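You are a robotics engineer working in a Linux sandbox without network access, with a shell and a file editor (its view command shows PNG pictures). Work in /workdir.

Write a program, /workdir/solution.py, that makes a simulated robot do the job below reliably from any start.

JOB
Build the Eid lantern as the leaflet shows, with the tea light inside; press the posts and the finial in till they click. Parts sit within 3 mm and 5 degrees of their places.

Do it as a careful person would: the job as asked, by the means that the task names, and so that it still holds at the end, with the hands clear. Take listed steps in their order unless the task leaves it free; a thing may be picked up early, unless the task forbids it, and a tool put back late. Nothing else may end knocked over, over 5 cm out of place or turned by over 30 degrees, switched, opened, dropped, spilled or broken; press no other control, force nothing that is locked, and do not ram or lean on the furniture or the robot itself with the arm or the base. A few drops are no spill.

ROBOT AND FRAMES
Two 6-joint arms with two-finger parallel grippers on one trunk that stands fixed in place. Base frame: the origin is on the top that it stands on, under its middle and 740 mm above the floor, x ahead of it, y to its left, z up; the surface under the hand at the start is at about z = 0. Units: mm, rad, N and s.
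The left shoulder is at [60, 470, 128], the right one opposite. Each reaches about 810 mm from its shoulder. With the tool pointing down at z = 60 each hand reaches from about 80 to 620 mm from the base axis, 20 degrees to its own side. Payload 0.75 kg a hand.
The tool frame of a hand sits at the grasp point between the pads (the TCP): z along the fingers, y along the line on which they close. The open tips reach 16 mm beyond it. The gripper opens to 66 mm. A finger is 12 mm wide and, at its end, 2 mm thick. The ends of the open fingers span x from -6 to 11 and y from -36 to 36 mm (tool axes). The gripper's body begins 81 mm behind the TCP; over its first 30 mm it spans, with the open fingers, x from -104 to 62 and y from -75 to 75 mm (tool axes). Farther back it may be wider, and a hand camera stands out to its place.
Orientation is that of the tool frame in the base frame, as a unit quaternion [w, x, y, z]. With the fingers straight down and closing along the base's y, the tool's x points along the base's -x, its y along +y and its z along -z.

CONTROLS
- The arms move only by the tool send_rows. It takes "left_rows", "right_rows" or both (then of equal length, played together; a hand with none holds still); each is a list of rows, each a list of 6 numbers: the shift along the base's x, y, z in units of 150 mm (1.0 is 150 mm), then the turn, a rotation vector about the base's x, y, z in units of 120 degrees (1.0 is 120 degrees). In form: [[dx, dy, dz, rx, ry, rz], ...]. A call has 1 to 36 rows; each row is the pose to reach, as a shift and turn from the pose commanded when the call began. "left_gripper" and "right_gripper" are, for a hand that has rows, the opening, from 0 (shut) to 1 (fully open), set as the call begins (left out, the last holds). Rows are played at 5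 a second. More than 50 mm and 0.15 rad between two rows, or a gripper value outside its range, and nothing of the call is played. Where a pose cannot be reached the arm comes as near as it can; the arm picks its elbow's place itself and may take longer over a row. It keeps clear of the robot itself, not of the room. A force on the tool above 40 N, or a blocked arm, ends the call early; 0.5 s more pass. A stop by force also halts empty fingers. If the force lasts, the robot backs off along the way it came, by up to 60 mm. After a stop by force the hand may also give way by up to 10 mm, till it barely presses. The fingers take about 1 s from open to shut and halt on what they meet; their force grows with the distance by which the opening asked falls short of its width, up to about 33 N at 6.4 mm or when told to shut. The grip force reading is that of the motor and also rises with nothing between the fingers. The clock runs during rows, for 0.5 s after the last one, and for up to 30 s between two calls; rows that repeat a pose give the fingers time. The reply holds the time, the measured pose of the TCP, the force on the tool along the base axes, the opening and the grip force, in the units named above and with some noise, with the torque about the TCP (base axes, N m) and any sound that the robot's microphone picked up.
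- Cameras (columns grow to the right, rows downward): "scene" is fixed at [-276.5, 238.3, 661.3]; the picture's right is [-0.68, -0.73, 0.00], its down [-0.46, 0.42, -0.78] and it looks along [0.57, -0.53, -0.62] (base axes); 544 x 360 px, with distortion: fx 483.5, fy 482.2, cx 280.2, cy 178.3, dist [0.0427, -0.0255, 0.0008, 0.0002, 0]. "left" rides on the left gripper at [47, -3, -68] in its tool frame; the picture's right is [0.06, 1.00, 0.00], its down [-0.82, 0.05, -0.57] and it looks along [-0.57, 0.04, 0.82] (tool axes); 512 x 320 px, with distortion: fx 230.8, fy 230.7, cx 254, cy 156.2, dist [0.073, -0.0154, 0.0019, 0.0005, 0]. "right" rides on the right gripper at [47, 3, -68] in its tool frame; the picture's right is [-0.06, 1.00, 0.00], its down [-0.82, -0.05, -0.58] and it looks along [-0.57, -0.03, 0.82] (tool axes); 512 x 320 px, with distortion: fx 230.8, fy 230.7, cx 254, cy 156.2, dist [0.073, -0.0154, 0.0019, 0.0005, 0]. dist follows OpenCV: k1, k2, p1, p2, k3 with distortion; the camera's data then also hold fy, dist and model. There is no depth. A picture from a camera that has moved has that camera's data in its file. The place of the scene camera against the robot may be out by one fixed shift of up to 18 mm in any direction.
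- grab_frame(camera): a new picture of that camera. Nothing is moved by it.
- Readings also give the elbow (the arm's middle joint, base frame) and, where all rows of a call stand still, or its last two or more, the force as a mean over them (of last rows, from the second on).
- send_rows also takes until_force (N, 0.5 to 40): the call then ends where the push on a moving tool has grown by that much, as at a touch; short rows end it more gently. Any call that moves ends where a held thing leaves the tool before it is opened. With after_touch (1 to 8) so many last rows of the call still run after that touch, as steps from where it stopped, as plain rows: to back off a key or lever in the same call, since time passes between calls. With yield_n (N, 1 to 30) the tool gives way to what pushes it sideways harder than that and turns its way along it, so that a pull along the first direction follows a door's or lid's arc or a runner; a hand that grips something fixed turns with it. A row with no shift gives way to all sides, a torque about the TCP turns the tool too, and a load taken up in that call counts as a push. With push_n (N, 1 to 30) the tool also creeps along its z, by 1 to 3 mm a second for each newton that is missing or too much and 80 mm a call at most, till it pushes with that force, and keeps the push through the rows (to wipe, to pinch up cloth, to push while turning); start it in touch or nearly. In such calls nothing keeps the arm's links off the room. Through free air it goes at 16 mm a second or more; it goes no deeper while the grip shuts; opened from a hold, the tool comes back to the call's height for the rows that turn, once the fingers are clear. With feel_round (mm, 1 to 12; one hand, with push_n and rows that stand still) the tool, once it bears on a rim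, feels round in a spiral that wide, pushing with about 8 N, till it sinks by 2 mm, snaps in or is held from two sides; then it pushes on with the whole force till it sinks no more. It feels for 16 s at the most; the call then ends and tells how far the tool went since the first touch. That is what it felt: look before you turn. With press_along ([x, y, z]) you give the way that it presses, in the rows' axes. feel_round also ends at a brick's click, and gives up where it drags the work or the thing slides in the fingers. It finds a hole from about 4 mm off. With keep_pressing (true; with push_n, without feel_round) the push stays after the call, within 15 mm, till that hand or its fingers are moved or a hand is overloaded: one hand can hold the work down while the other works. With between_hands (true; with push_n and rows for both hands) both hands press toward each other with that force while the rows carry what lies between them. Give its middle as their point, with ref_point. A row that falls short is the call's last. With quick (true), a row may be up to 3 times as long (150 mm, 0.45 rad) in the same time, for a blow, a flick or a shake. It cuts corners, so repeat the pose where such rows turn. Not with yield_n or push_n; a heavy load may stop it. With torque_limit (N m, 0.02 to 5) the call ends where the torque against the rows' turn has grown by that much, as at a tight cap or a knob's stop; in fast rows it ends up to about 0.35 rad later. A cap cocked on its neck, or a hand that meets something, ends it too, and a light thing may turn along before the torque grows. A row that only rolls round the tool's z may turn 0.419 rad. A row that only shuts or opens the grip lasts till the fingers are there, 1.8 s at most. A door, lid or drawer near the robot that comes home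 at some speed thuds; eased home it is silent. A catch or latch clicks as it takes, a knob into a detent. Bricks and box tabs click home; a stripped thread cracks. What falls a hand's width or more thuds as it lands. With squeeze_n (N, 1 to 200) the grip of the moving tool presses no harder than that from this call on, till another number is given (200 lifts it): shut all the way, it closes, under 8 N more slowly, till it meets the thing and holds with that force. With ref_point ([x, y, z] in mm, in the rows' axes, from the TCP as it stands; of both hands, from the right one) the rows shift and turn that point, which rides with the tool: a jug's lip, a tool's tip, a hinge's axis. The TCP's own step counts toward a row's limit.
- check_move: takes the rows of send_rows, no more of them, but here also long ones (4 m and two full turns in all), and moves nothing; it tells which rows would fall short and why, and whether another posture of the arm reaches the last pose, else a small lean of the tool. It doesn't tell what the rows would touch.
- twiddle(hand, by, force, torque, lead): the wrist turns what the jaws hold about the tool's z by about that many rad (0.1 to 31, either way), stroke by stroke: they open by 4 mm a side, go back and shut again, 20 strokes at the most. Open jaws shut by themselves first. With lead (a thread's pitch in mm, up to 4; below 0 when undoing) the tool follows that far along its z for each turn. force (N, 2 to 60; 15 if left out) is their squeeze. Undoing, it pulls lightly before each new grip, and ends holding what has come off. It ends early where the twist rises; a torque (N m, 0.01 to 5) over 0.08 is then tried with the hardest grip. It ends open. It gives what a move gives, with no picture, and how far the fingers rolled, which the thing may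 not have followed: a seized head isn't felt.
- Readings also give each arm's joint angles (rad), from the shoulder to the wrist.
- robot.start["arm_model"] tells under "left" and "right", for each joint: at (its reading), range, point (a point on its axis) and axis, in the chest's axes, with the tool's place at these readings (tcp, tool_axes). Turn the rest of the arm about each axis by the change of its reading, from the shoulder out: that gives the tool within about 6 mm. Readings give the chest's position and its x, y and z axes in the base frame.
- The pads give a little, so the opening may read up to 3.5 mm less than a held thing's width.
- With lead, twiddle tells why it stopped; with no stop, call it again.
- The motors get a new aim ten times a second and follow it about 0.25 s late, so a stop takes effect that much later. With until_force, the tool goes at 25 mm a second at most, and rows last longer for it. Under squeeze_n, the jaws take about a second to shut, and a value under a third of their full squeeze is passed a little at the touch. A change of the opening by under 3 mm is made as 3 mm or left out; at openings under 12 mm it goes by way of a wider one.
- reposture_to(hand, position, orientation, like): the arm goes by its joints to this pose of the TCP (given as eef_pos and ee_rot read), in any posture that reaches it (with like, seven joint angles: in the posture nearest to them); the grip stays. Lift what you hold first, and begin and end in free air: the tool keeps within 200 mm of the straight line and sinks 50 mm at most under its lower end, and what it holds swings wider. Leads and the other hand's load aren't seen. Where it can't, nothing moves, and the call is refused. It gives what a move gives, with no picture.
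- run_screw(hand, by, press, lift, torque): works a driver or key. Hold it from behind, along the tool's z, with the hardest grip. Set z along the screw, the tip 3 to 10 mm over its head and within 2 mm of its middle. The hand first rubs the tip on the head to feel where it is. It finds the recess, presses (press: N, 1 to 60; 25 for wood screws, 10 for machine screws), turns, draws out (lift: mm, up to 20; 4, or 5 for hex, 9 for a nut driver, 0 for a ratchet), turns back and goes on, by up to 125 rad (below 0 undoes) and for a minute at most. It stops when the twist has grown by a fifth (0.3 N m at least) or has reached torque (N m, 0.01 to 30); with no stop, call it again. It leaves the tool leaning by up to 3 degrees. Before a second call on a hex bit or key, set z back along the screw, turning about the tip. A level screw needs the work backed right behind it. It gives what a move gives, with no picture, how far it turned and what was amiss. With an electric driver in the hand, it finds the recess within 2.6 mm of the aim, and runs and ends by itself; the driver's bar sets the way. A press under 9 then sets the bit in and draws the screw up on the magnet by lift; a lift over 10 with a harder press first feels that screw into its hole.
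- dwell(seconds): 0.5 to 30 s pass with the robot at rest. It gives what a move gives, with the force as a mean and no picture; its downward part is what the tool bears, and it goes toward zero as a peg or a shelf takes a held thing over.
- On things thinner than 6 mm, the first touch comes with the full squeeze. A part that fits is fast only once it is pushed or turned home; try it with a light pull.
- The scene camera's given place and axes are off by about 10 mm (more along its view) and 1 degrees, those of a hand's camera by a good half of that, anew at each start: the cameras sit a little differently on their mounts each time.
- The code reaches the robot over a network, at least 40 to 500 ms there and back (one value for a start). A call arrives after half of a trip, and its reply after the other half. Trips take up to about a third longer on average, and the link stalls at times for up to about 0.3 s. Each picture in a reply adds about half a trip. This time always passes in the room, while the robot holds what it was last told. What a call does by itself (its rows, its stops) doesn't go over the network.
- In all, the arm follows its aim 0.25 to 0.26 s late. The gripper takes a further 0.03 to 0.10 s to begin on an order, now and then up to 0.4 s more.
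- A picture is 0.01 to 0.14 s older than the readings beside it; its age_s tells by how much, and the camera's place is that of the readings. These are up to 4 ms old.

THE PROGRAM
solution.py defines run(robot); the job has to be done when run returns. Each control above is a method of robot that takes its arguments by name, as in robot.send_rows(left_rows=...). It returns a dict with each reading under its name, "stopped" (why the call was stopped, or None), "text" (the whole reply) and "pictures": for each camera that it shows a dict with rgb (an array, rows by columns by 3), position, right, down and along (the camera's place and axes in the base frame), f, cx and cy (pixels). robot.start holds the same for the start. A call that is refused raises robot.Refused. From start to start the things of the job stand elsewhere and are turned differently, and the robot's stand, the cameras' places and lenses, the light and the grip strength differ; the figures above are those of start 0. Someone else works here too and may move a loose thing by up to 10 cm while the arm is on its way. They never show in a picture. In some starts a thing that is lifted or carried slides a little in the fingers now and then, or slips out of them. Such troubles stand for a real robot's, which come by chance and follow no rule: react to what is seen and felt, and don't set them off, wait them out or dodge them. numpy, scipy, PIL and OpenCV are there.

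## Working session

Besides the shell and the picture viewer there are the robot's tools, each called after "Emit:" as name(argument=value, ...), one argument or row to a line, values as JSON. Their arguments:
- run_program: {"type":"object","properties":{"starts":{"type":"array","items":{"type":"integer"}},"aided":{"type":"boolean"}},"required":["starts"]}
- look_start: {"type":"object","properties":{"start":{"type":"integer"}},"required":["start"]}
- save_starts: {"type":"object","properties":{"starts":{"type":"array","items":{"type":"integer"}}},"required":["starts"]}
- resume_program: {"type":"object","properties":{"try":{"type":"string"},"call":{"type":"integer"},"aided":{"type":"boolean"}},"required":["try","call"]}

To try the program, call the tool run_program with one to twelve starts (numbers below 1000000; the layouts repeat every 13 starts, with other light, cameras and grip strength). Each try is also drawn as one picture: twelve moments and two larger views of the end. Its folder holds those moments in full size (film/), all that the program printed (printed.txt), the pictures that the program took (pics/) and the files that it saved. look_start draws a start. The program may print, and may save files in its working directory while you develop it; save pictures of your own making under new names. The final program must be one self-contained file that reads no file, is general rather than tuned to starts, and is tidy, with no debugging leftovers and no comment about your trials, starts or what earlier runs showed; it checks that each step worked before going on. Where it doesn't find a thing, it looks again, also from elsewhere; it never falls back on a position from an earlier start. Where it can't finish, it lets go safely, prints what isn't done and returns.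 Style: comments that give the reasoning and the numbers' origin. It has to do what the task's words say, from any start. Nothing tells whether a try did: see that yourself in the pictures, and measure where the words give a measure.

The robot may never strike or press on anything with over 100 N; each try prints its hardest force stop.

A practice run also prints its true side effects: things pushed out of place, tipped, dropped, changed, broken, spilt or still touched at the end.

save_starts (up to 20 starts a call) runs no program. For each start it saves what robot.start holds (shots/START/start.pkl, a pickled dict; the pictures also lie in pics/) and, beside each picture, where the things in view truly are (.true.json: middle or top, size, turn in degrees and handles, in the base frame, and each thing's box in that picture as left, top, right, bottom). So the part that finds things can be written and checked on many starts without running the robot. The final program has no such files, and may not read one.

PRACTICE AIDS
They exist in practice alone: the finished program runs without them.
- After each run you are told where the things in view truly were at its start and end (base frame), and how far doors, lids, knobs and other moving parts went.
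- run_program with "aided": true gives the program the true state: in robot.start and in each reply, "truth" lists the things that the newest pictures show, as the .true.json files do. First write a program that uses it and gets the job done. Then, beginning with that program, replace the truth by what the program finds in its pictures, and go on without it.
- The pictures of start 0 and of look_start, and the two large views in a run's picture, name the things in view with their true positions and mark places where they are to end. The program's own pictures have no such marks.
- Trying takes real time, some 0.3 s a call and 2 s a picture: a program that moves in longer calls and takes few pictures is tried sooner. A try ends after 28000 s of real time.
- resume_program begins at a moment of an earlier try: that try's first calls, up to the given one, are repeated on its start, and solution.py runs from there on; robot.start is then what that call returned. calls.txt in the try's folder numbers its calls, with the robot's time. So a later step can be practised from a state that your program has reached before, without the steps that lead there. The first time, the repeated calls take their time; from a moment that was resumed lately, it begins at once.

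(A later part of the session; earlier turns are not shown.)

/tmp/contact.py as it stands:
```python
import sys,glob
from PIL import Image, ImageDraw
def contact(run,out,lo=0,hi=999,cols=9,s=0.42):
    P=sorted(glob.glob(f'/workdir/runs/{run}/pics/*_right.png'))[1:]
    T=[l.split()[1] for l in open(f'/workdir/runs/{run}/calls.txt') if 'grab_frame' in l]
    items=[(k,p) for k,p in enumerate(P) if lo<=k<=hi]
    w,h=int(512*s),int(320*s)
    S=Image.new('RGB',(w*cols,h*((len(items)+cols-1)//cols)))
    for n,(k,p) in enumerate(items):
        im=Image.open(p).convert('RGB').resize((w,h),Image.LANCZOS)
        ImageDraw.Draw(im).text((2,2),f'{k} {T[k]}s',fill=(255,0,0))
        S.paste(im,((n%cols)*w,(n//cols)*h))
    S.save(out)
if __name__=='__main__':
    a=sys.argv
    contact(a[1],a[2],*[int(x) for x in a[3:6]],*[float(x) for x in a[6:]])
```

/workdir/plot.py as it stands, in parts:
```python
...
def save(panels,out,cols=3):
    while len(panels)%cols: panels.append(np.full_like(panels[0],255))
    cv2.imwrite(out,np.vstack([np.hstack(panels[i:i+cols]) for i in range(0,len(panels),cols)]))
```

View /tmp/p0.png

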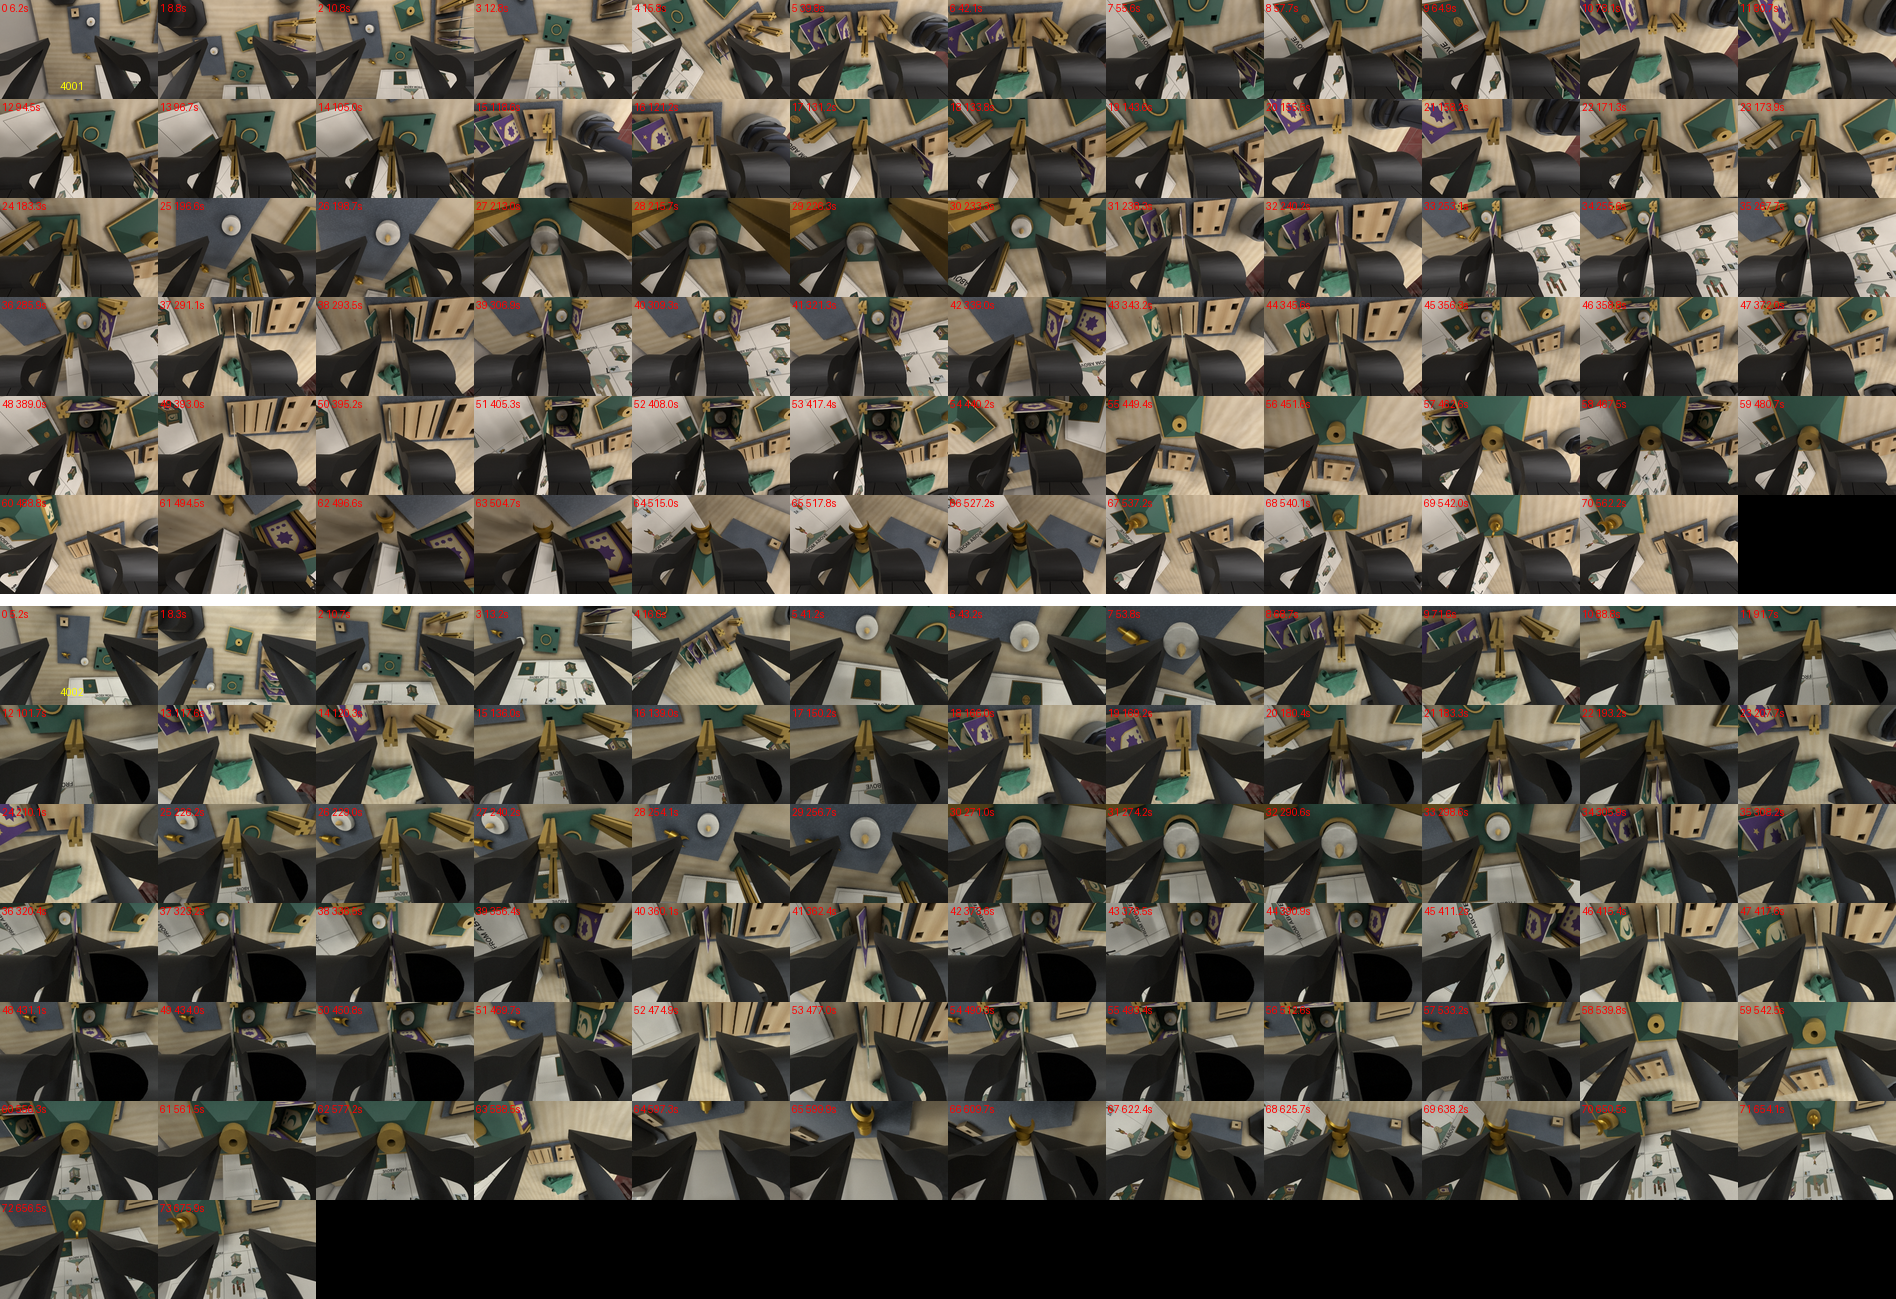

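View /tmp/p1.png

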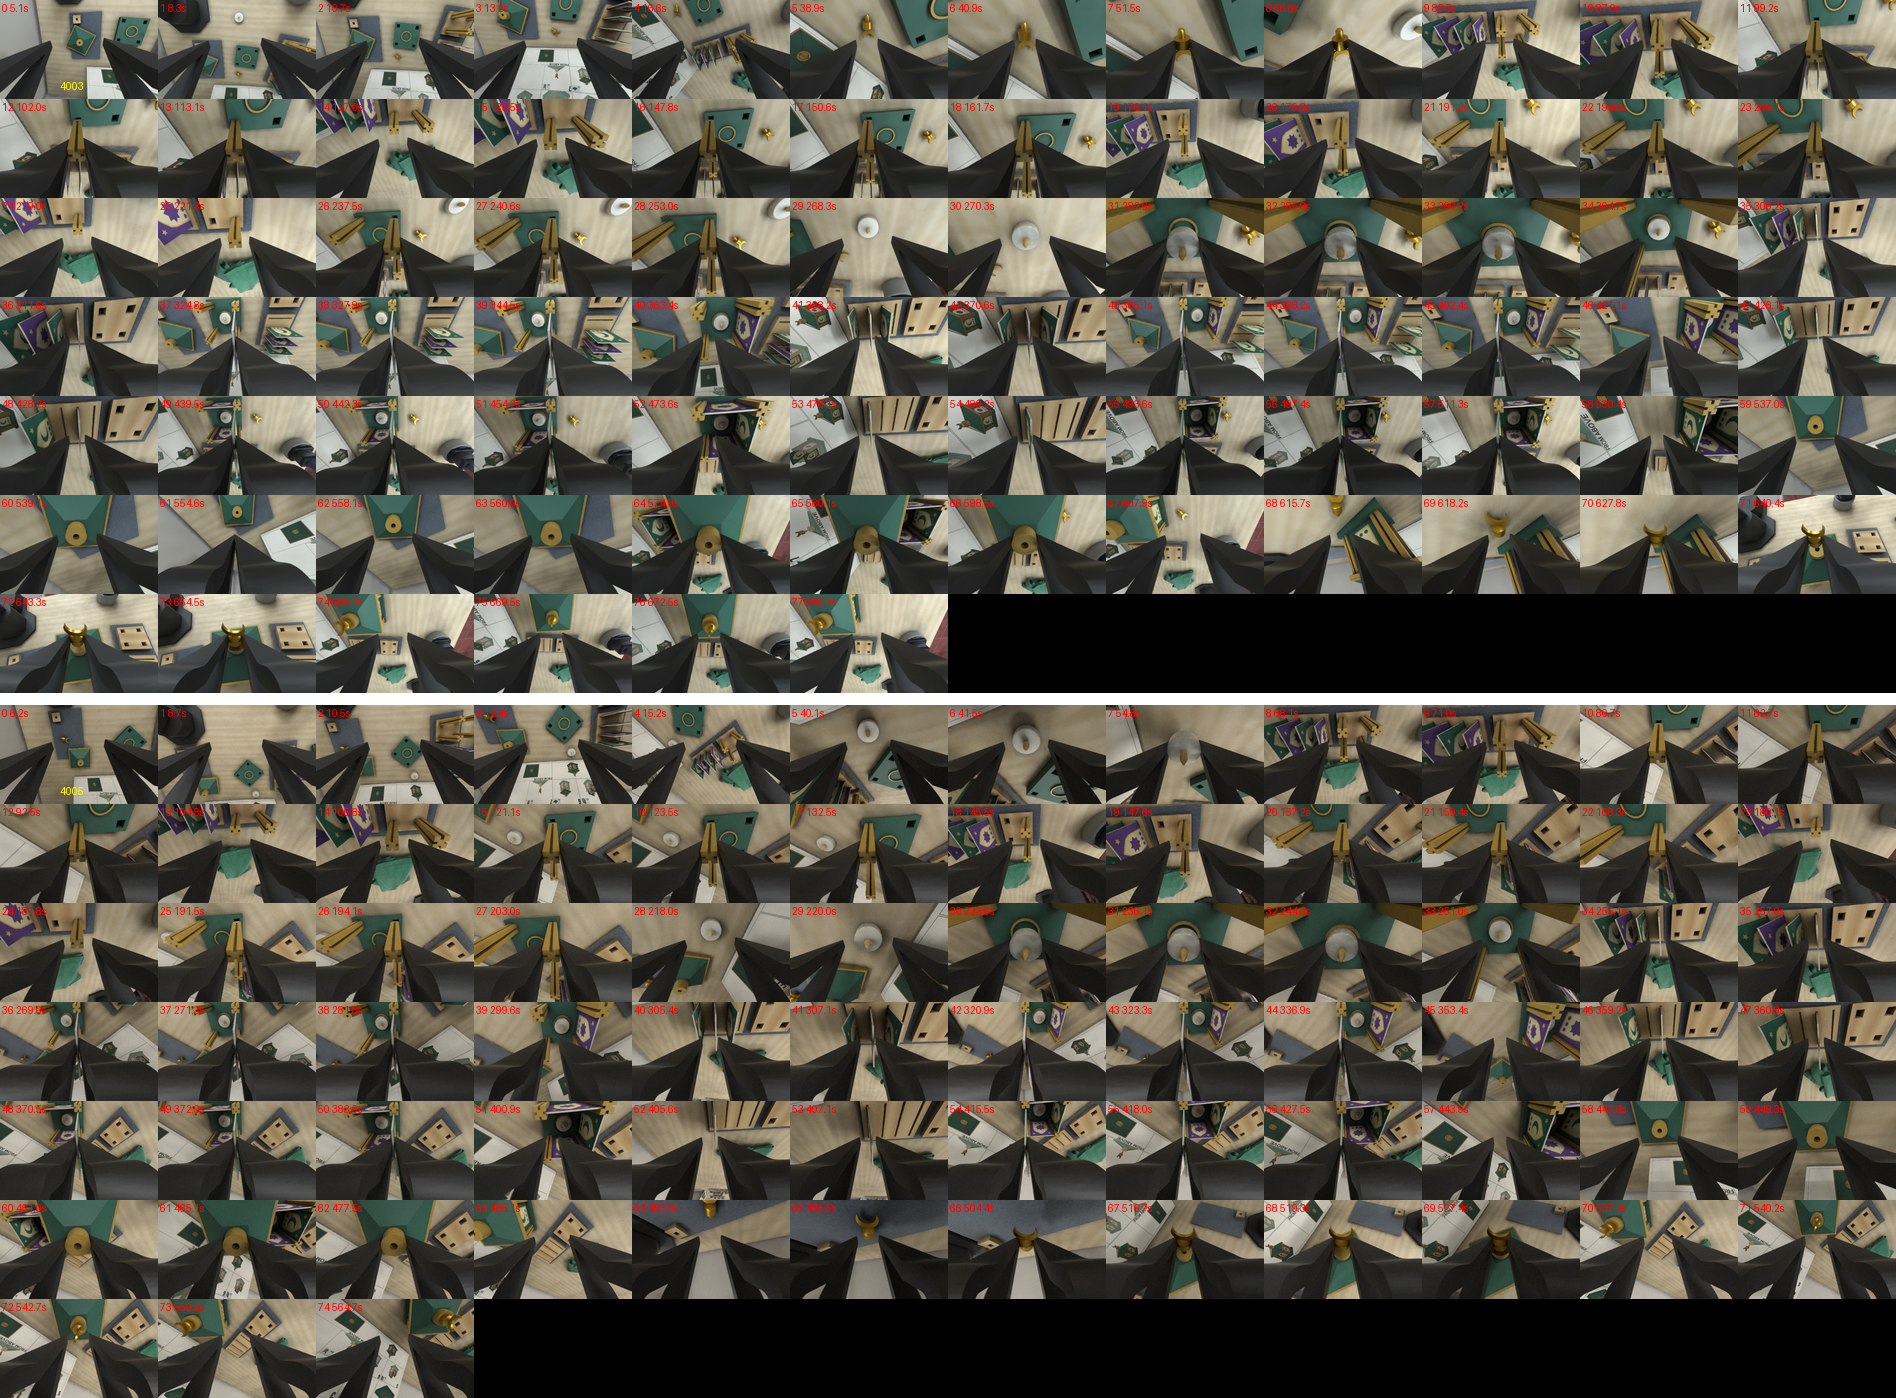

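View /tmp/p2.png

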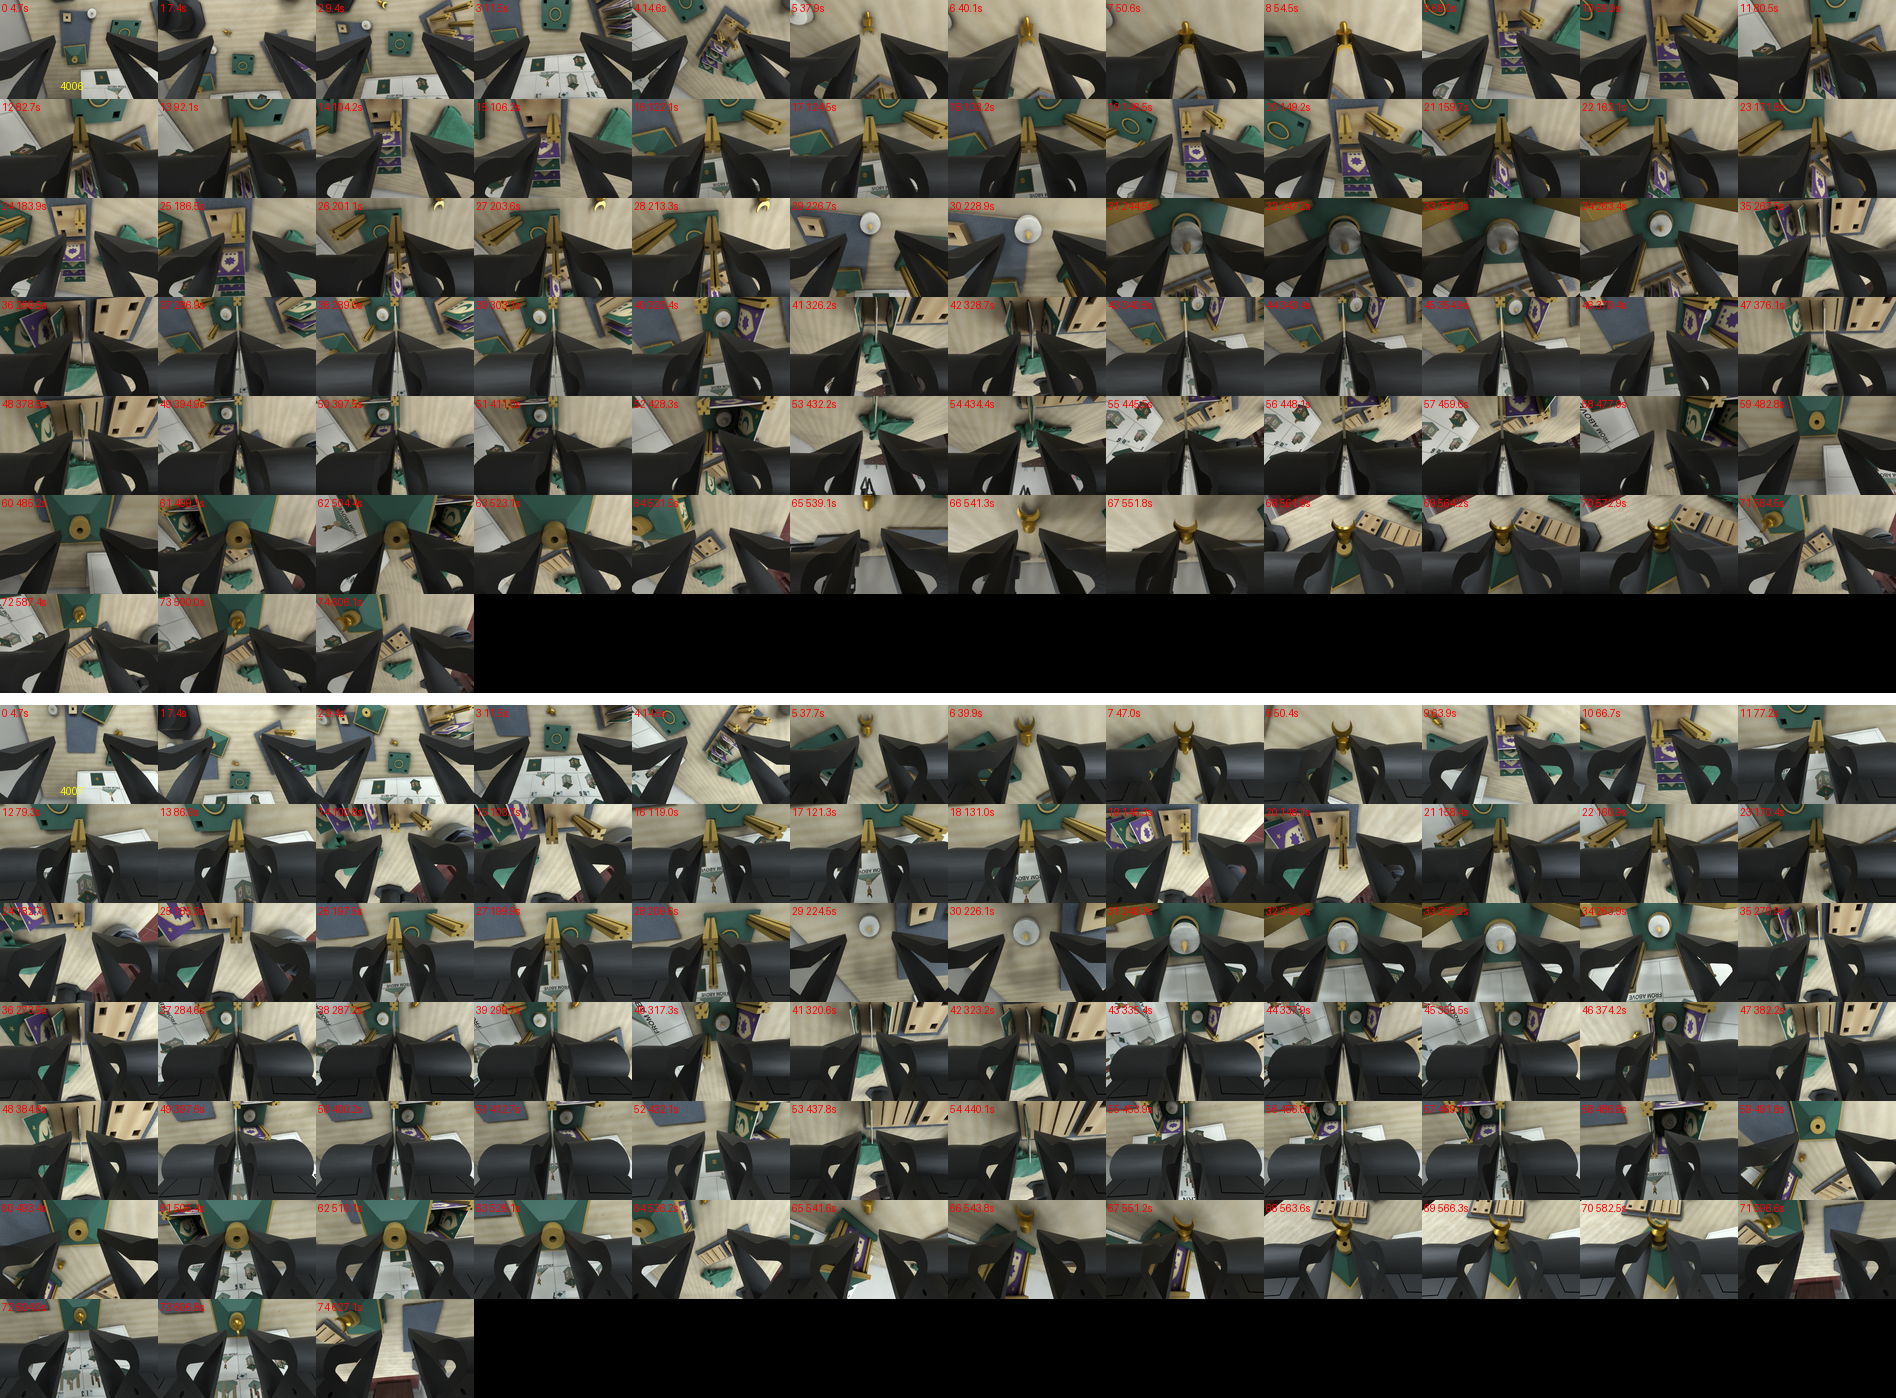

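View /tmp/p3.png

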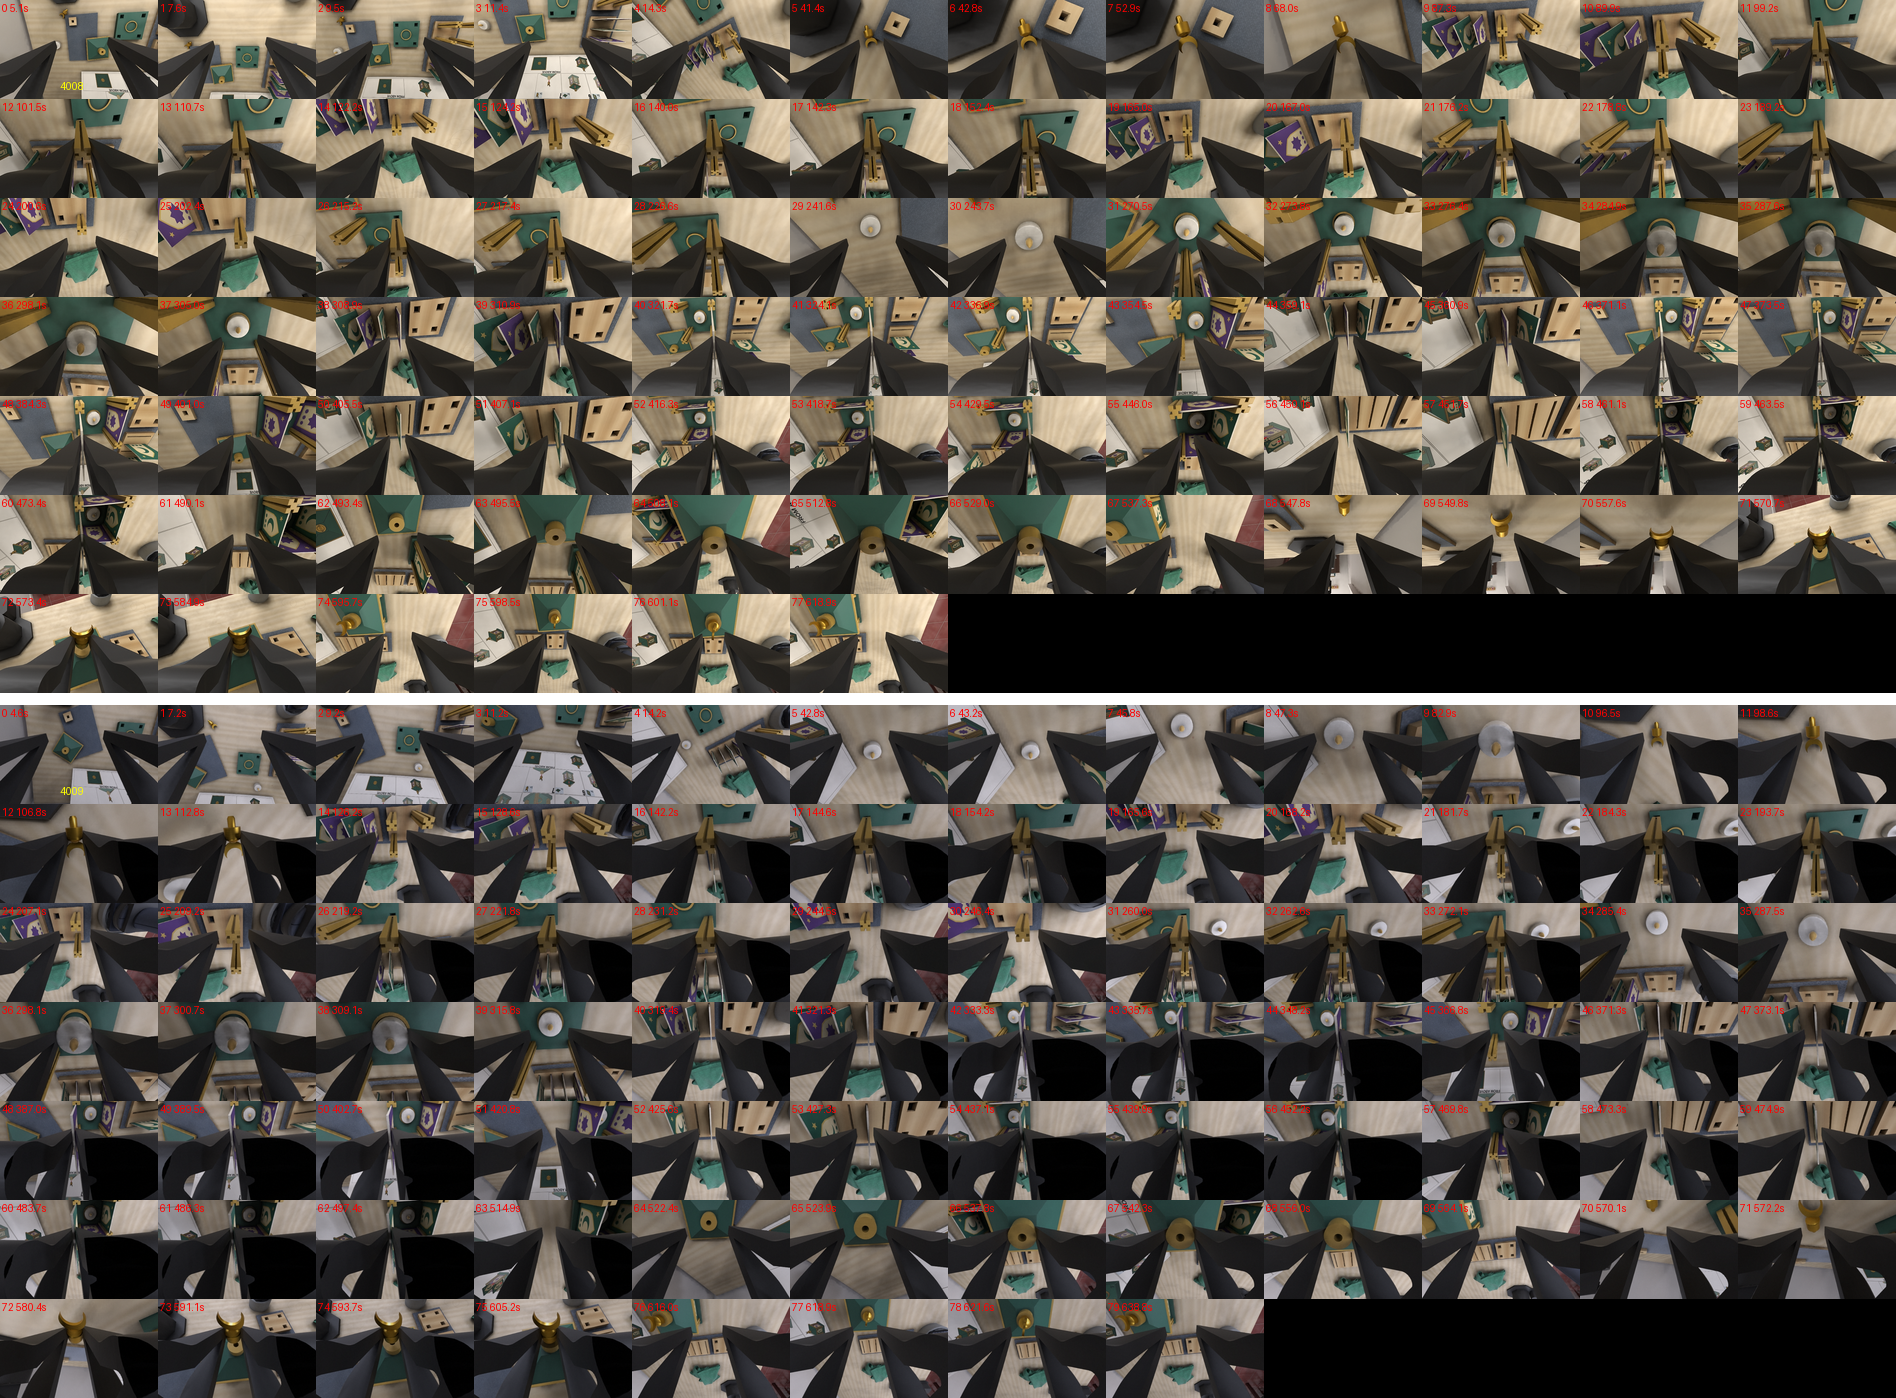

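View /tmp/p4.png

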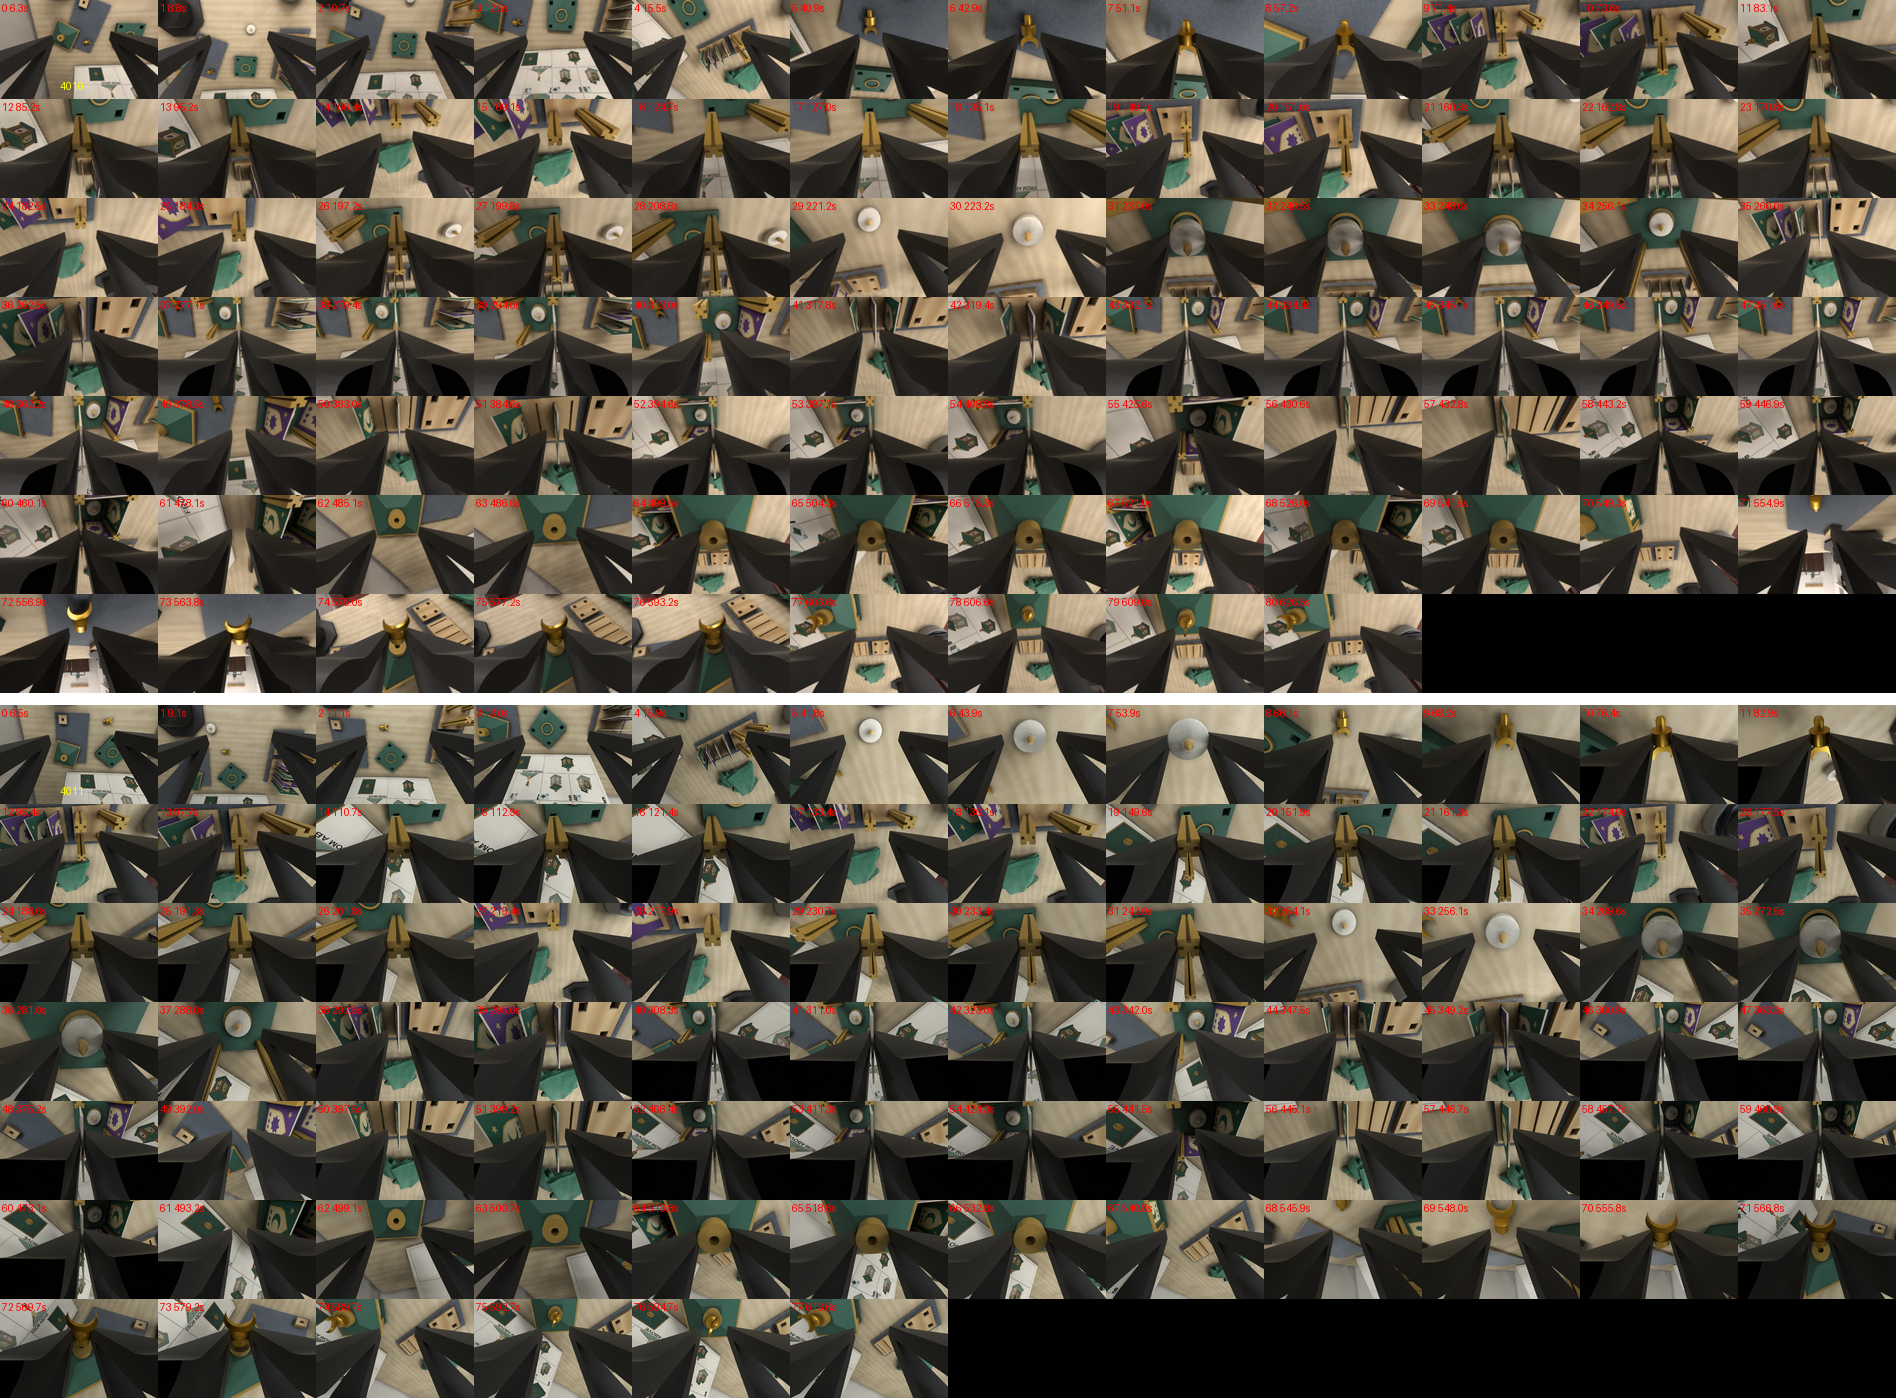

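```bash
cd /workdir && python3 - <<'EOF'
import sys; sys.path.insert(0,'/tmp')
from contact import contact
from PIL import Image
ims=[]
for r,lo,hi in (('074_start4008',30,33),('074_start4008',34,37),('074_start4003',60,63),('074_start4004',6,9)):
    contact(r,'/tmp/x.png',lo,hi,4,0.75); ims.append(Image.open('/tmp/x.png').copy())
S=Image.new('RGB',(ims[0].width,sum(i.height for i in ims))); y=0
for i in ims: S.paste(i,(0,y)); y+=i.height
S.save('/tmp/q.png')
EOF
cmp solution.py runs/074_start4012/solution.py && echo same
```

```text
same
```

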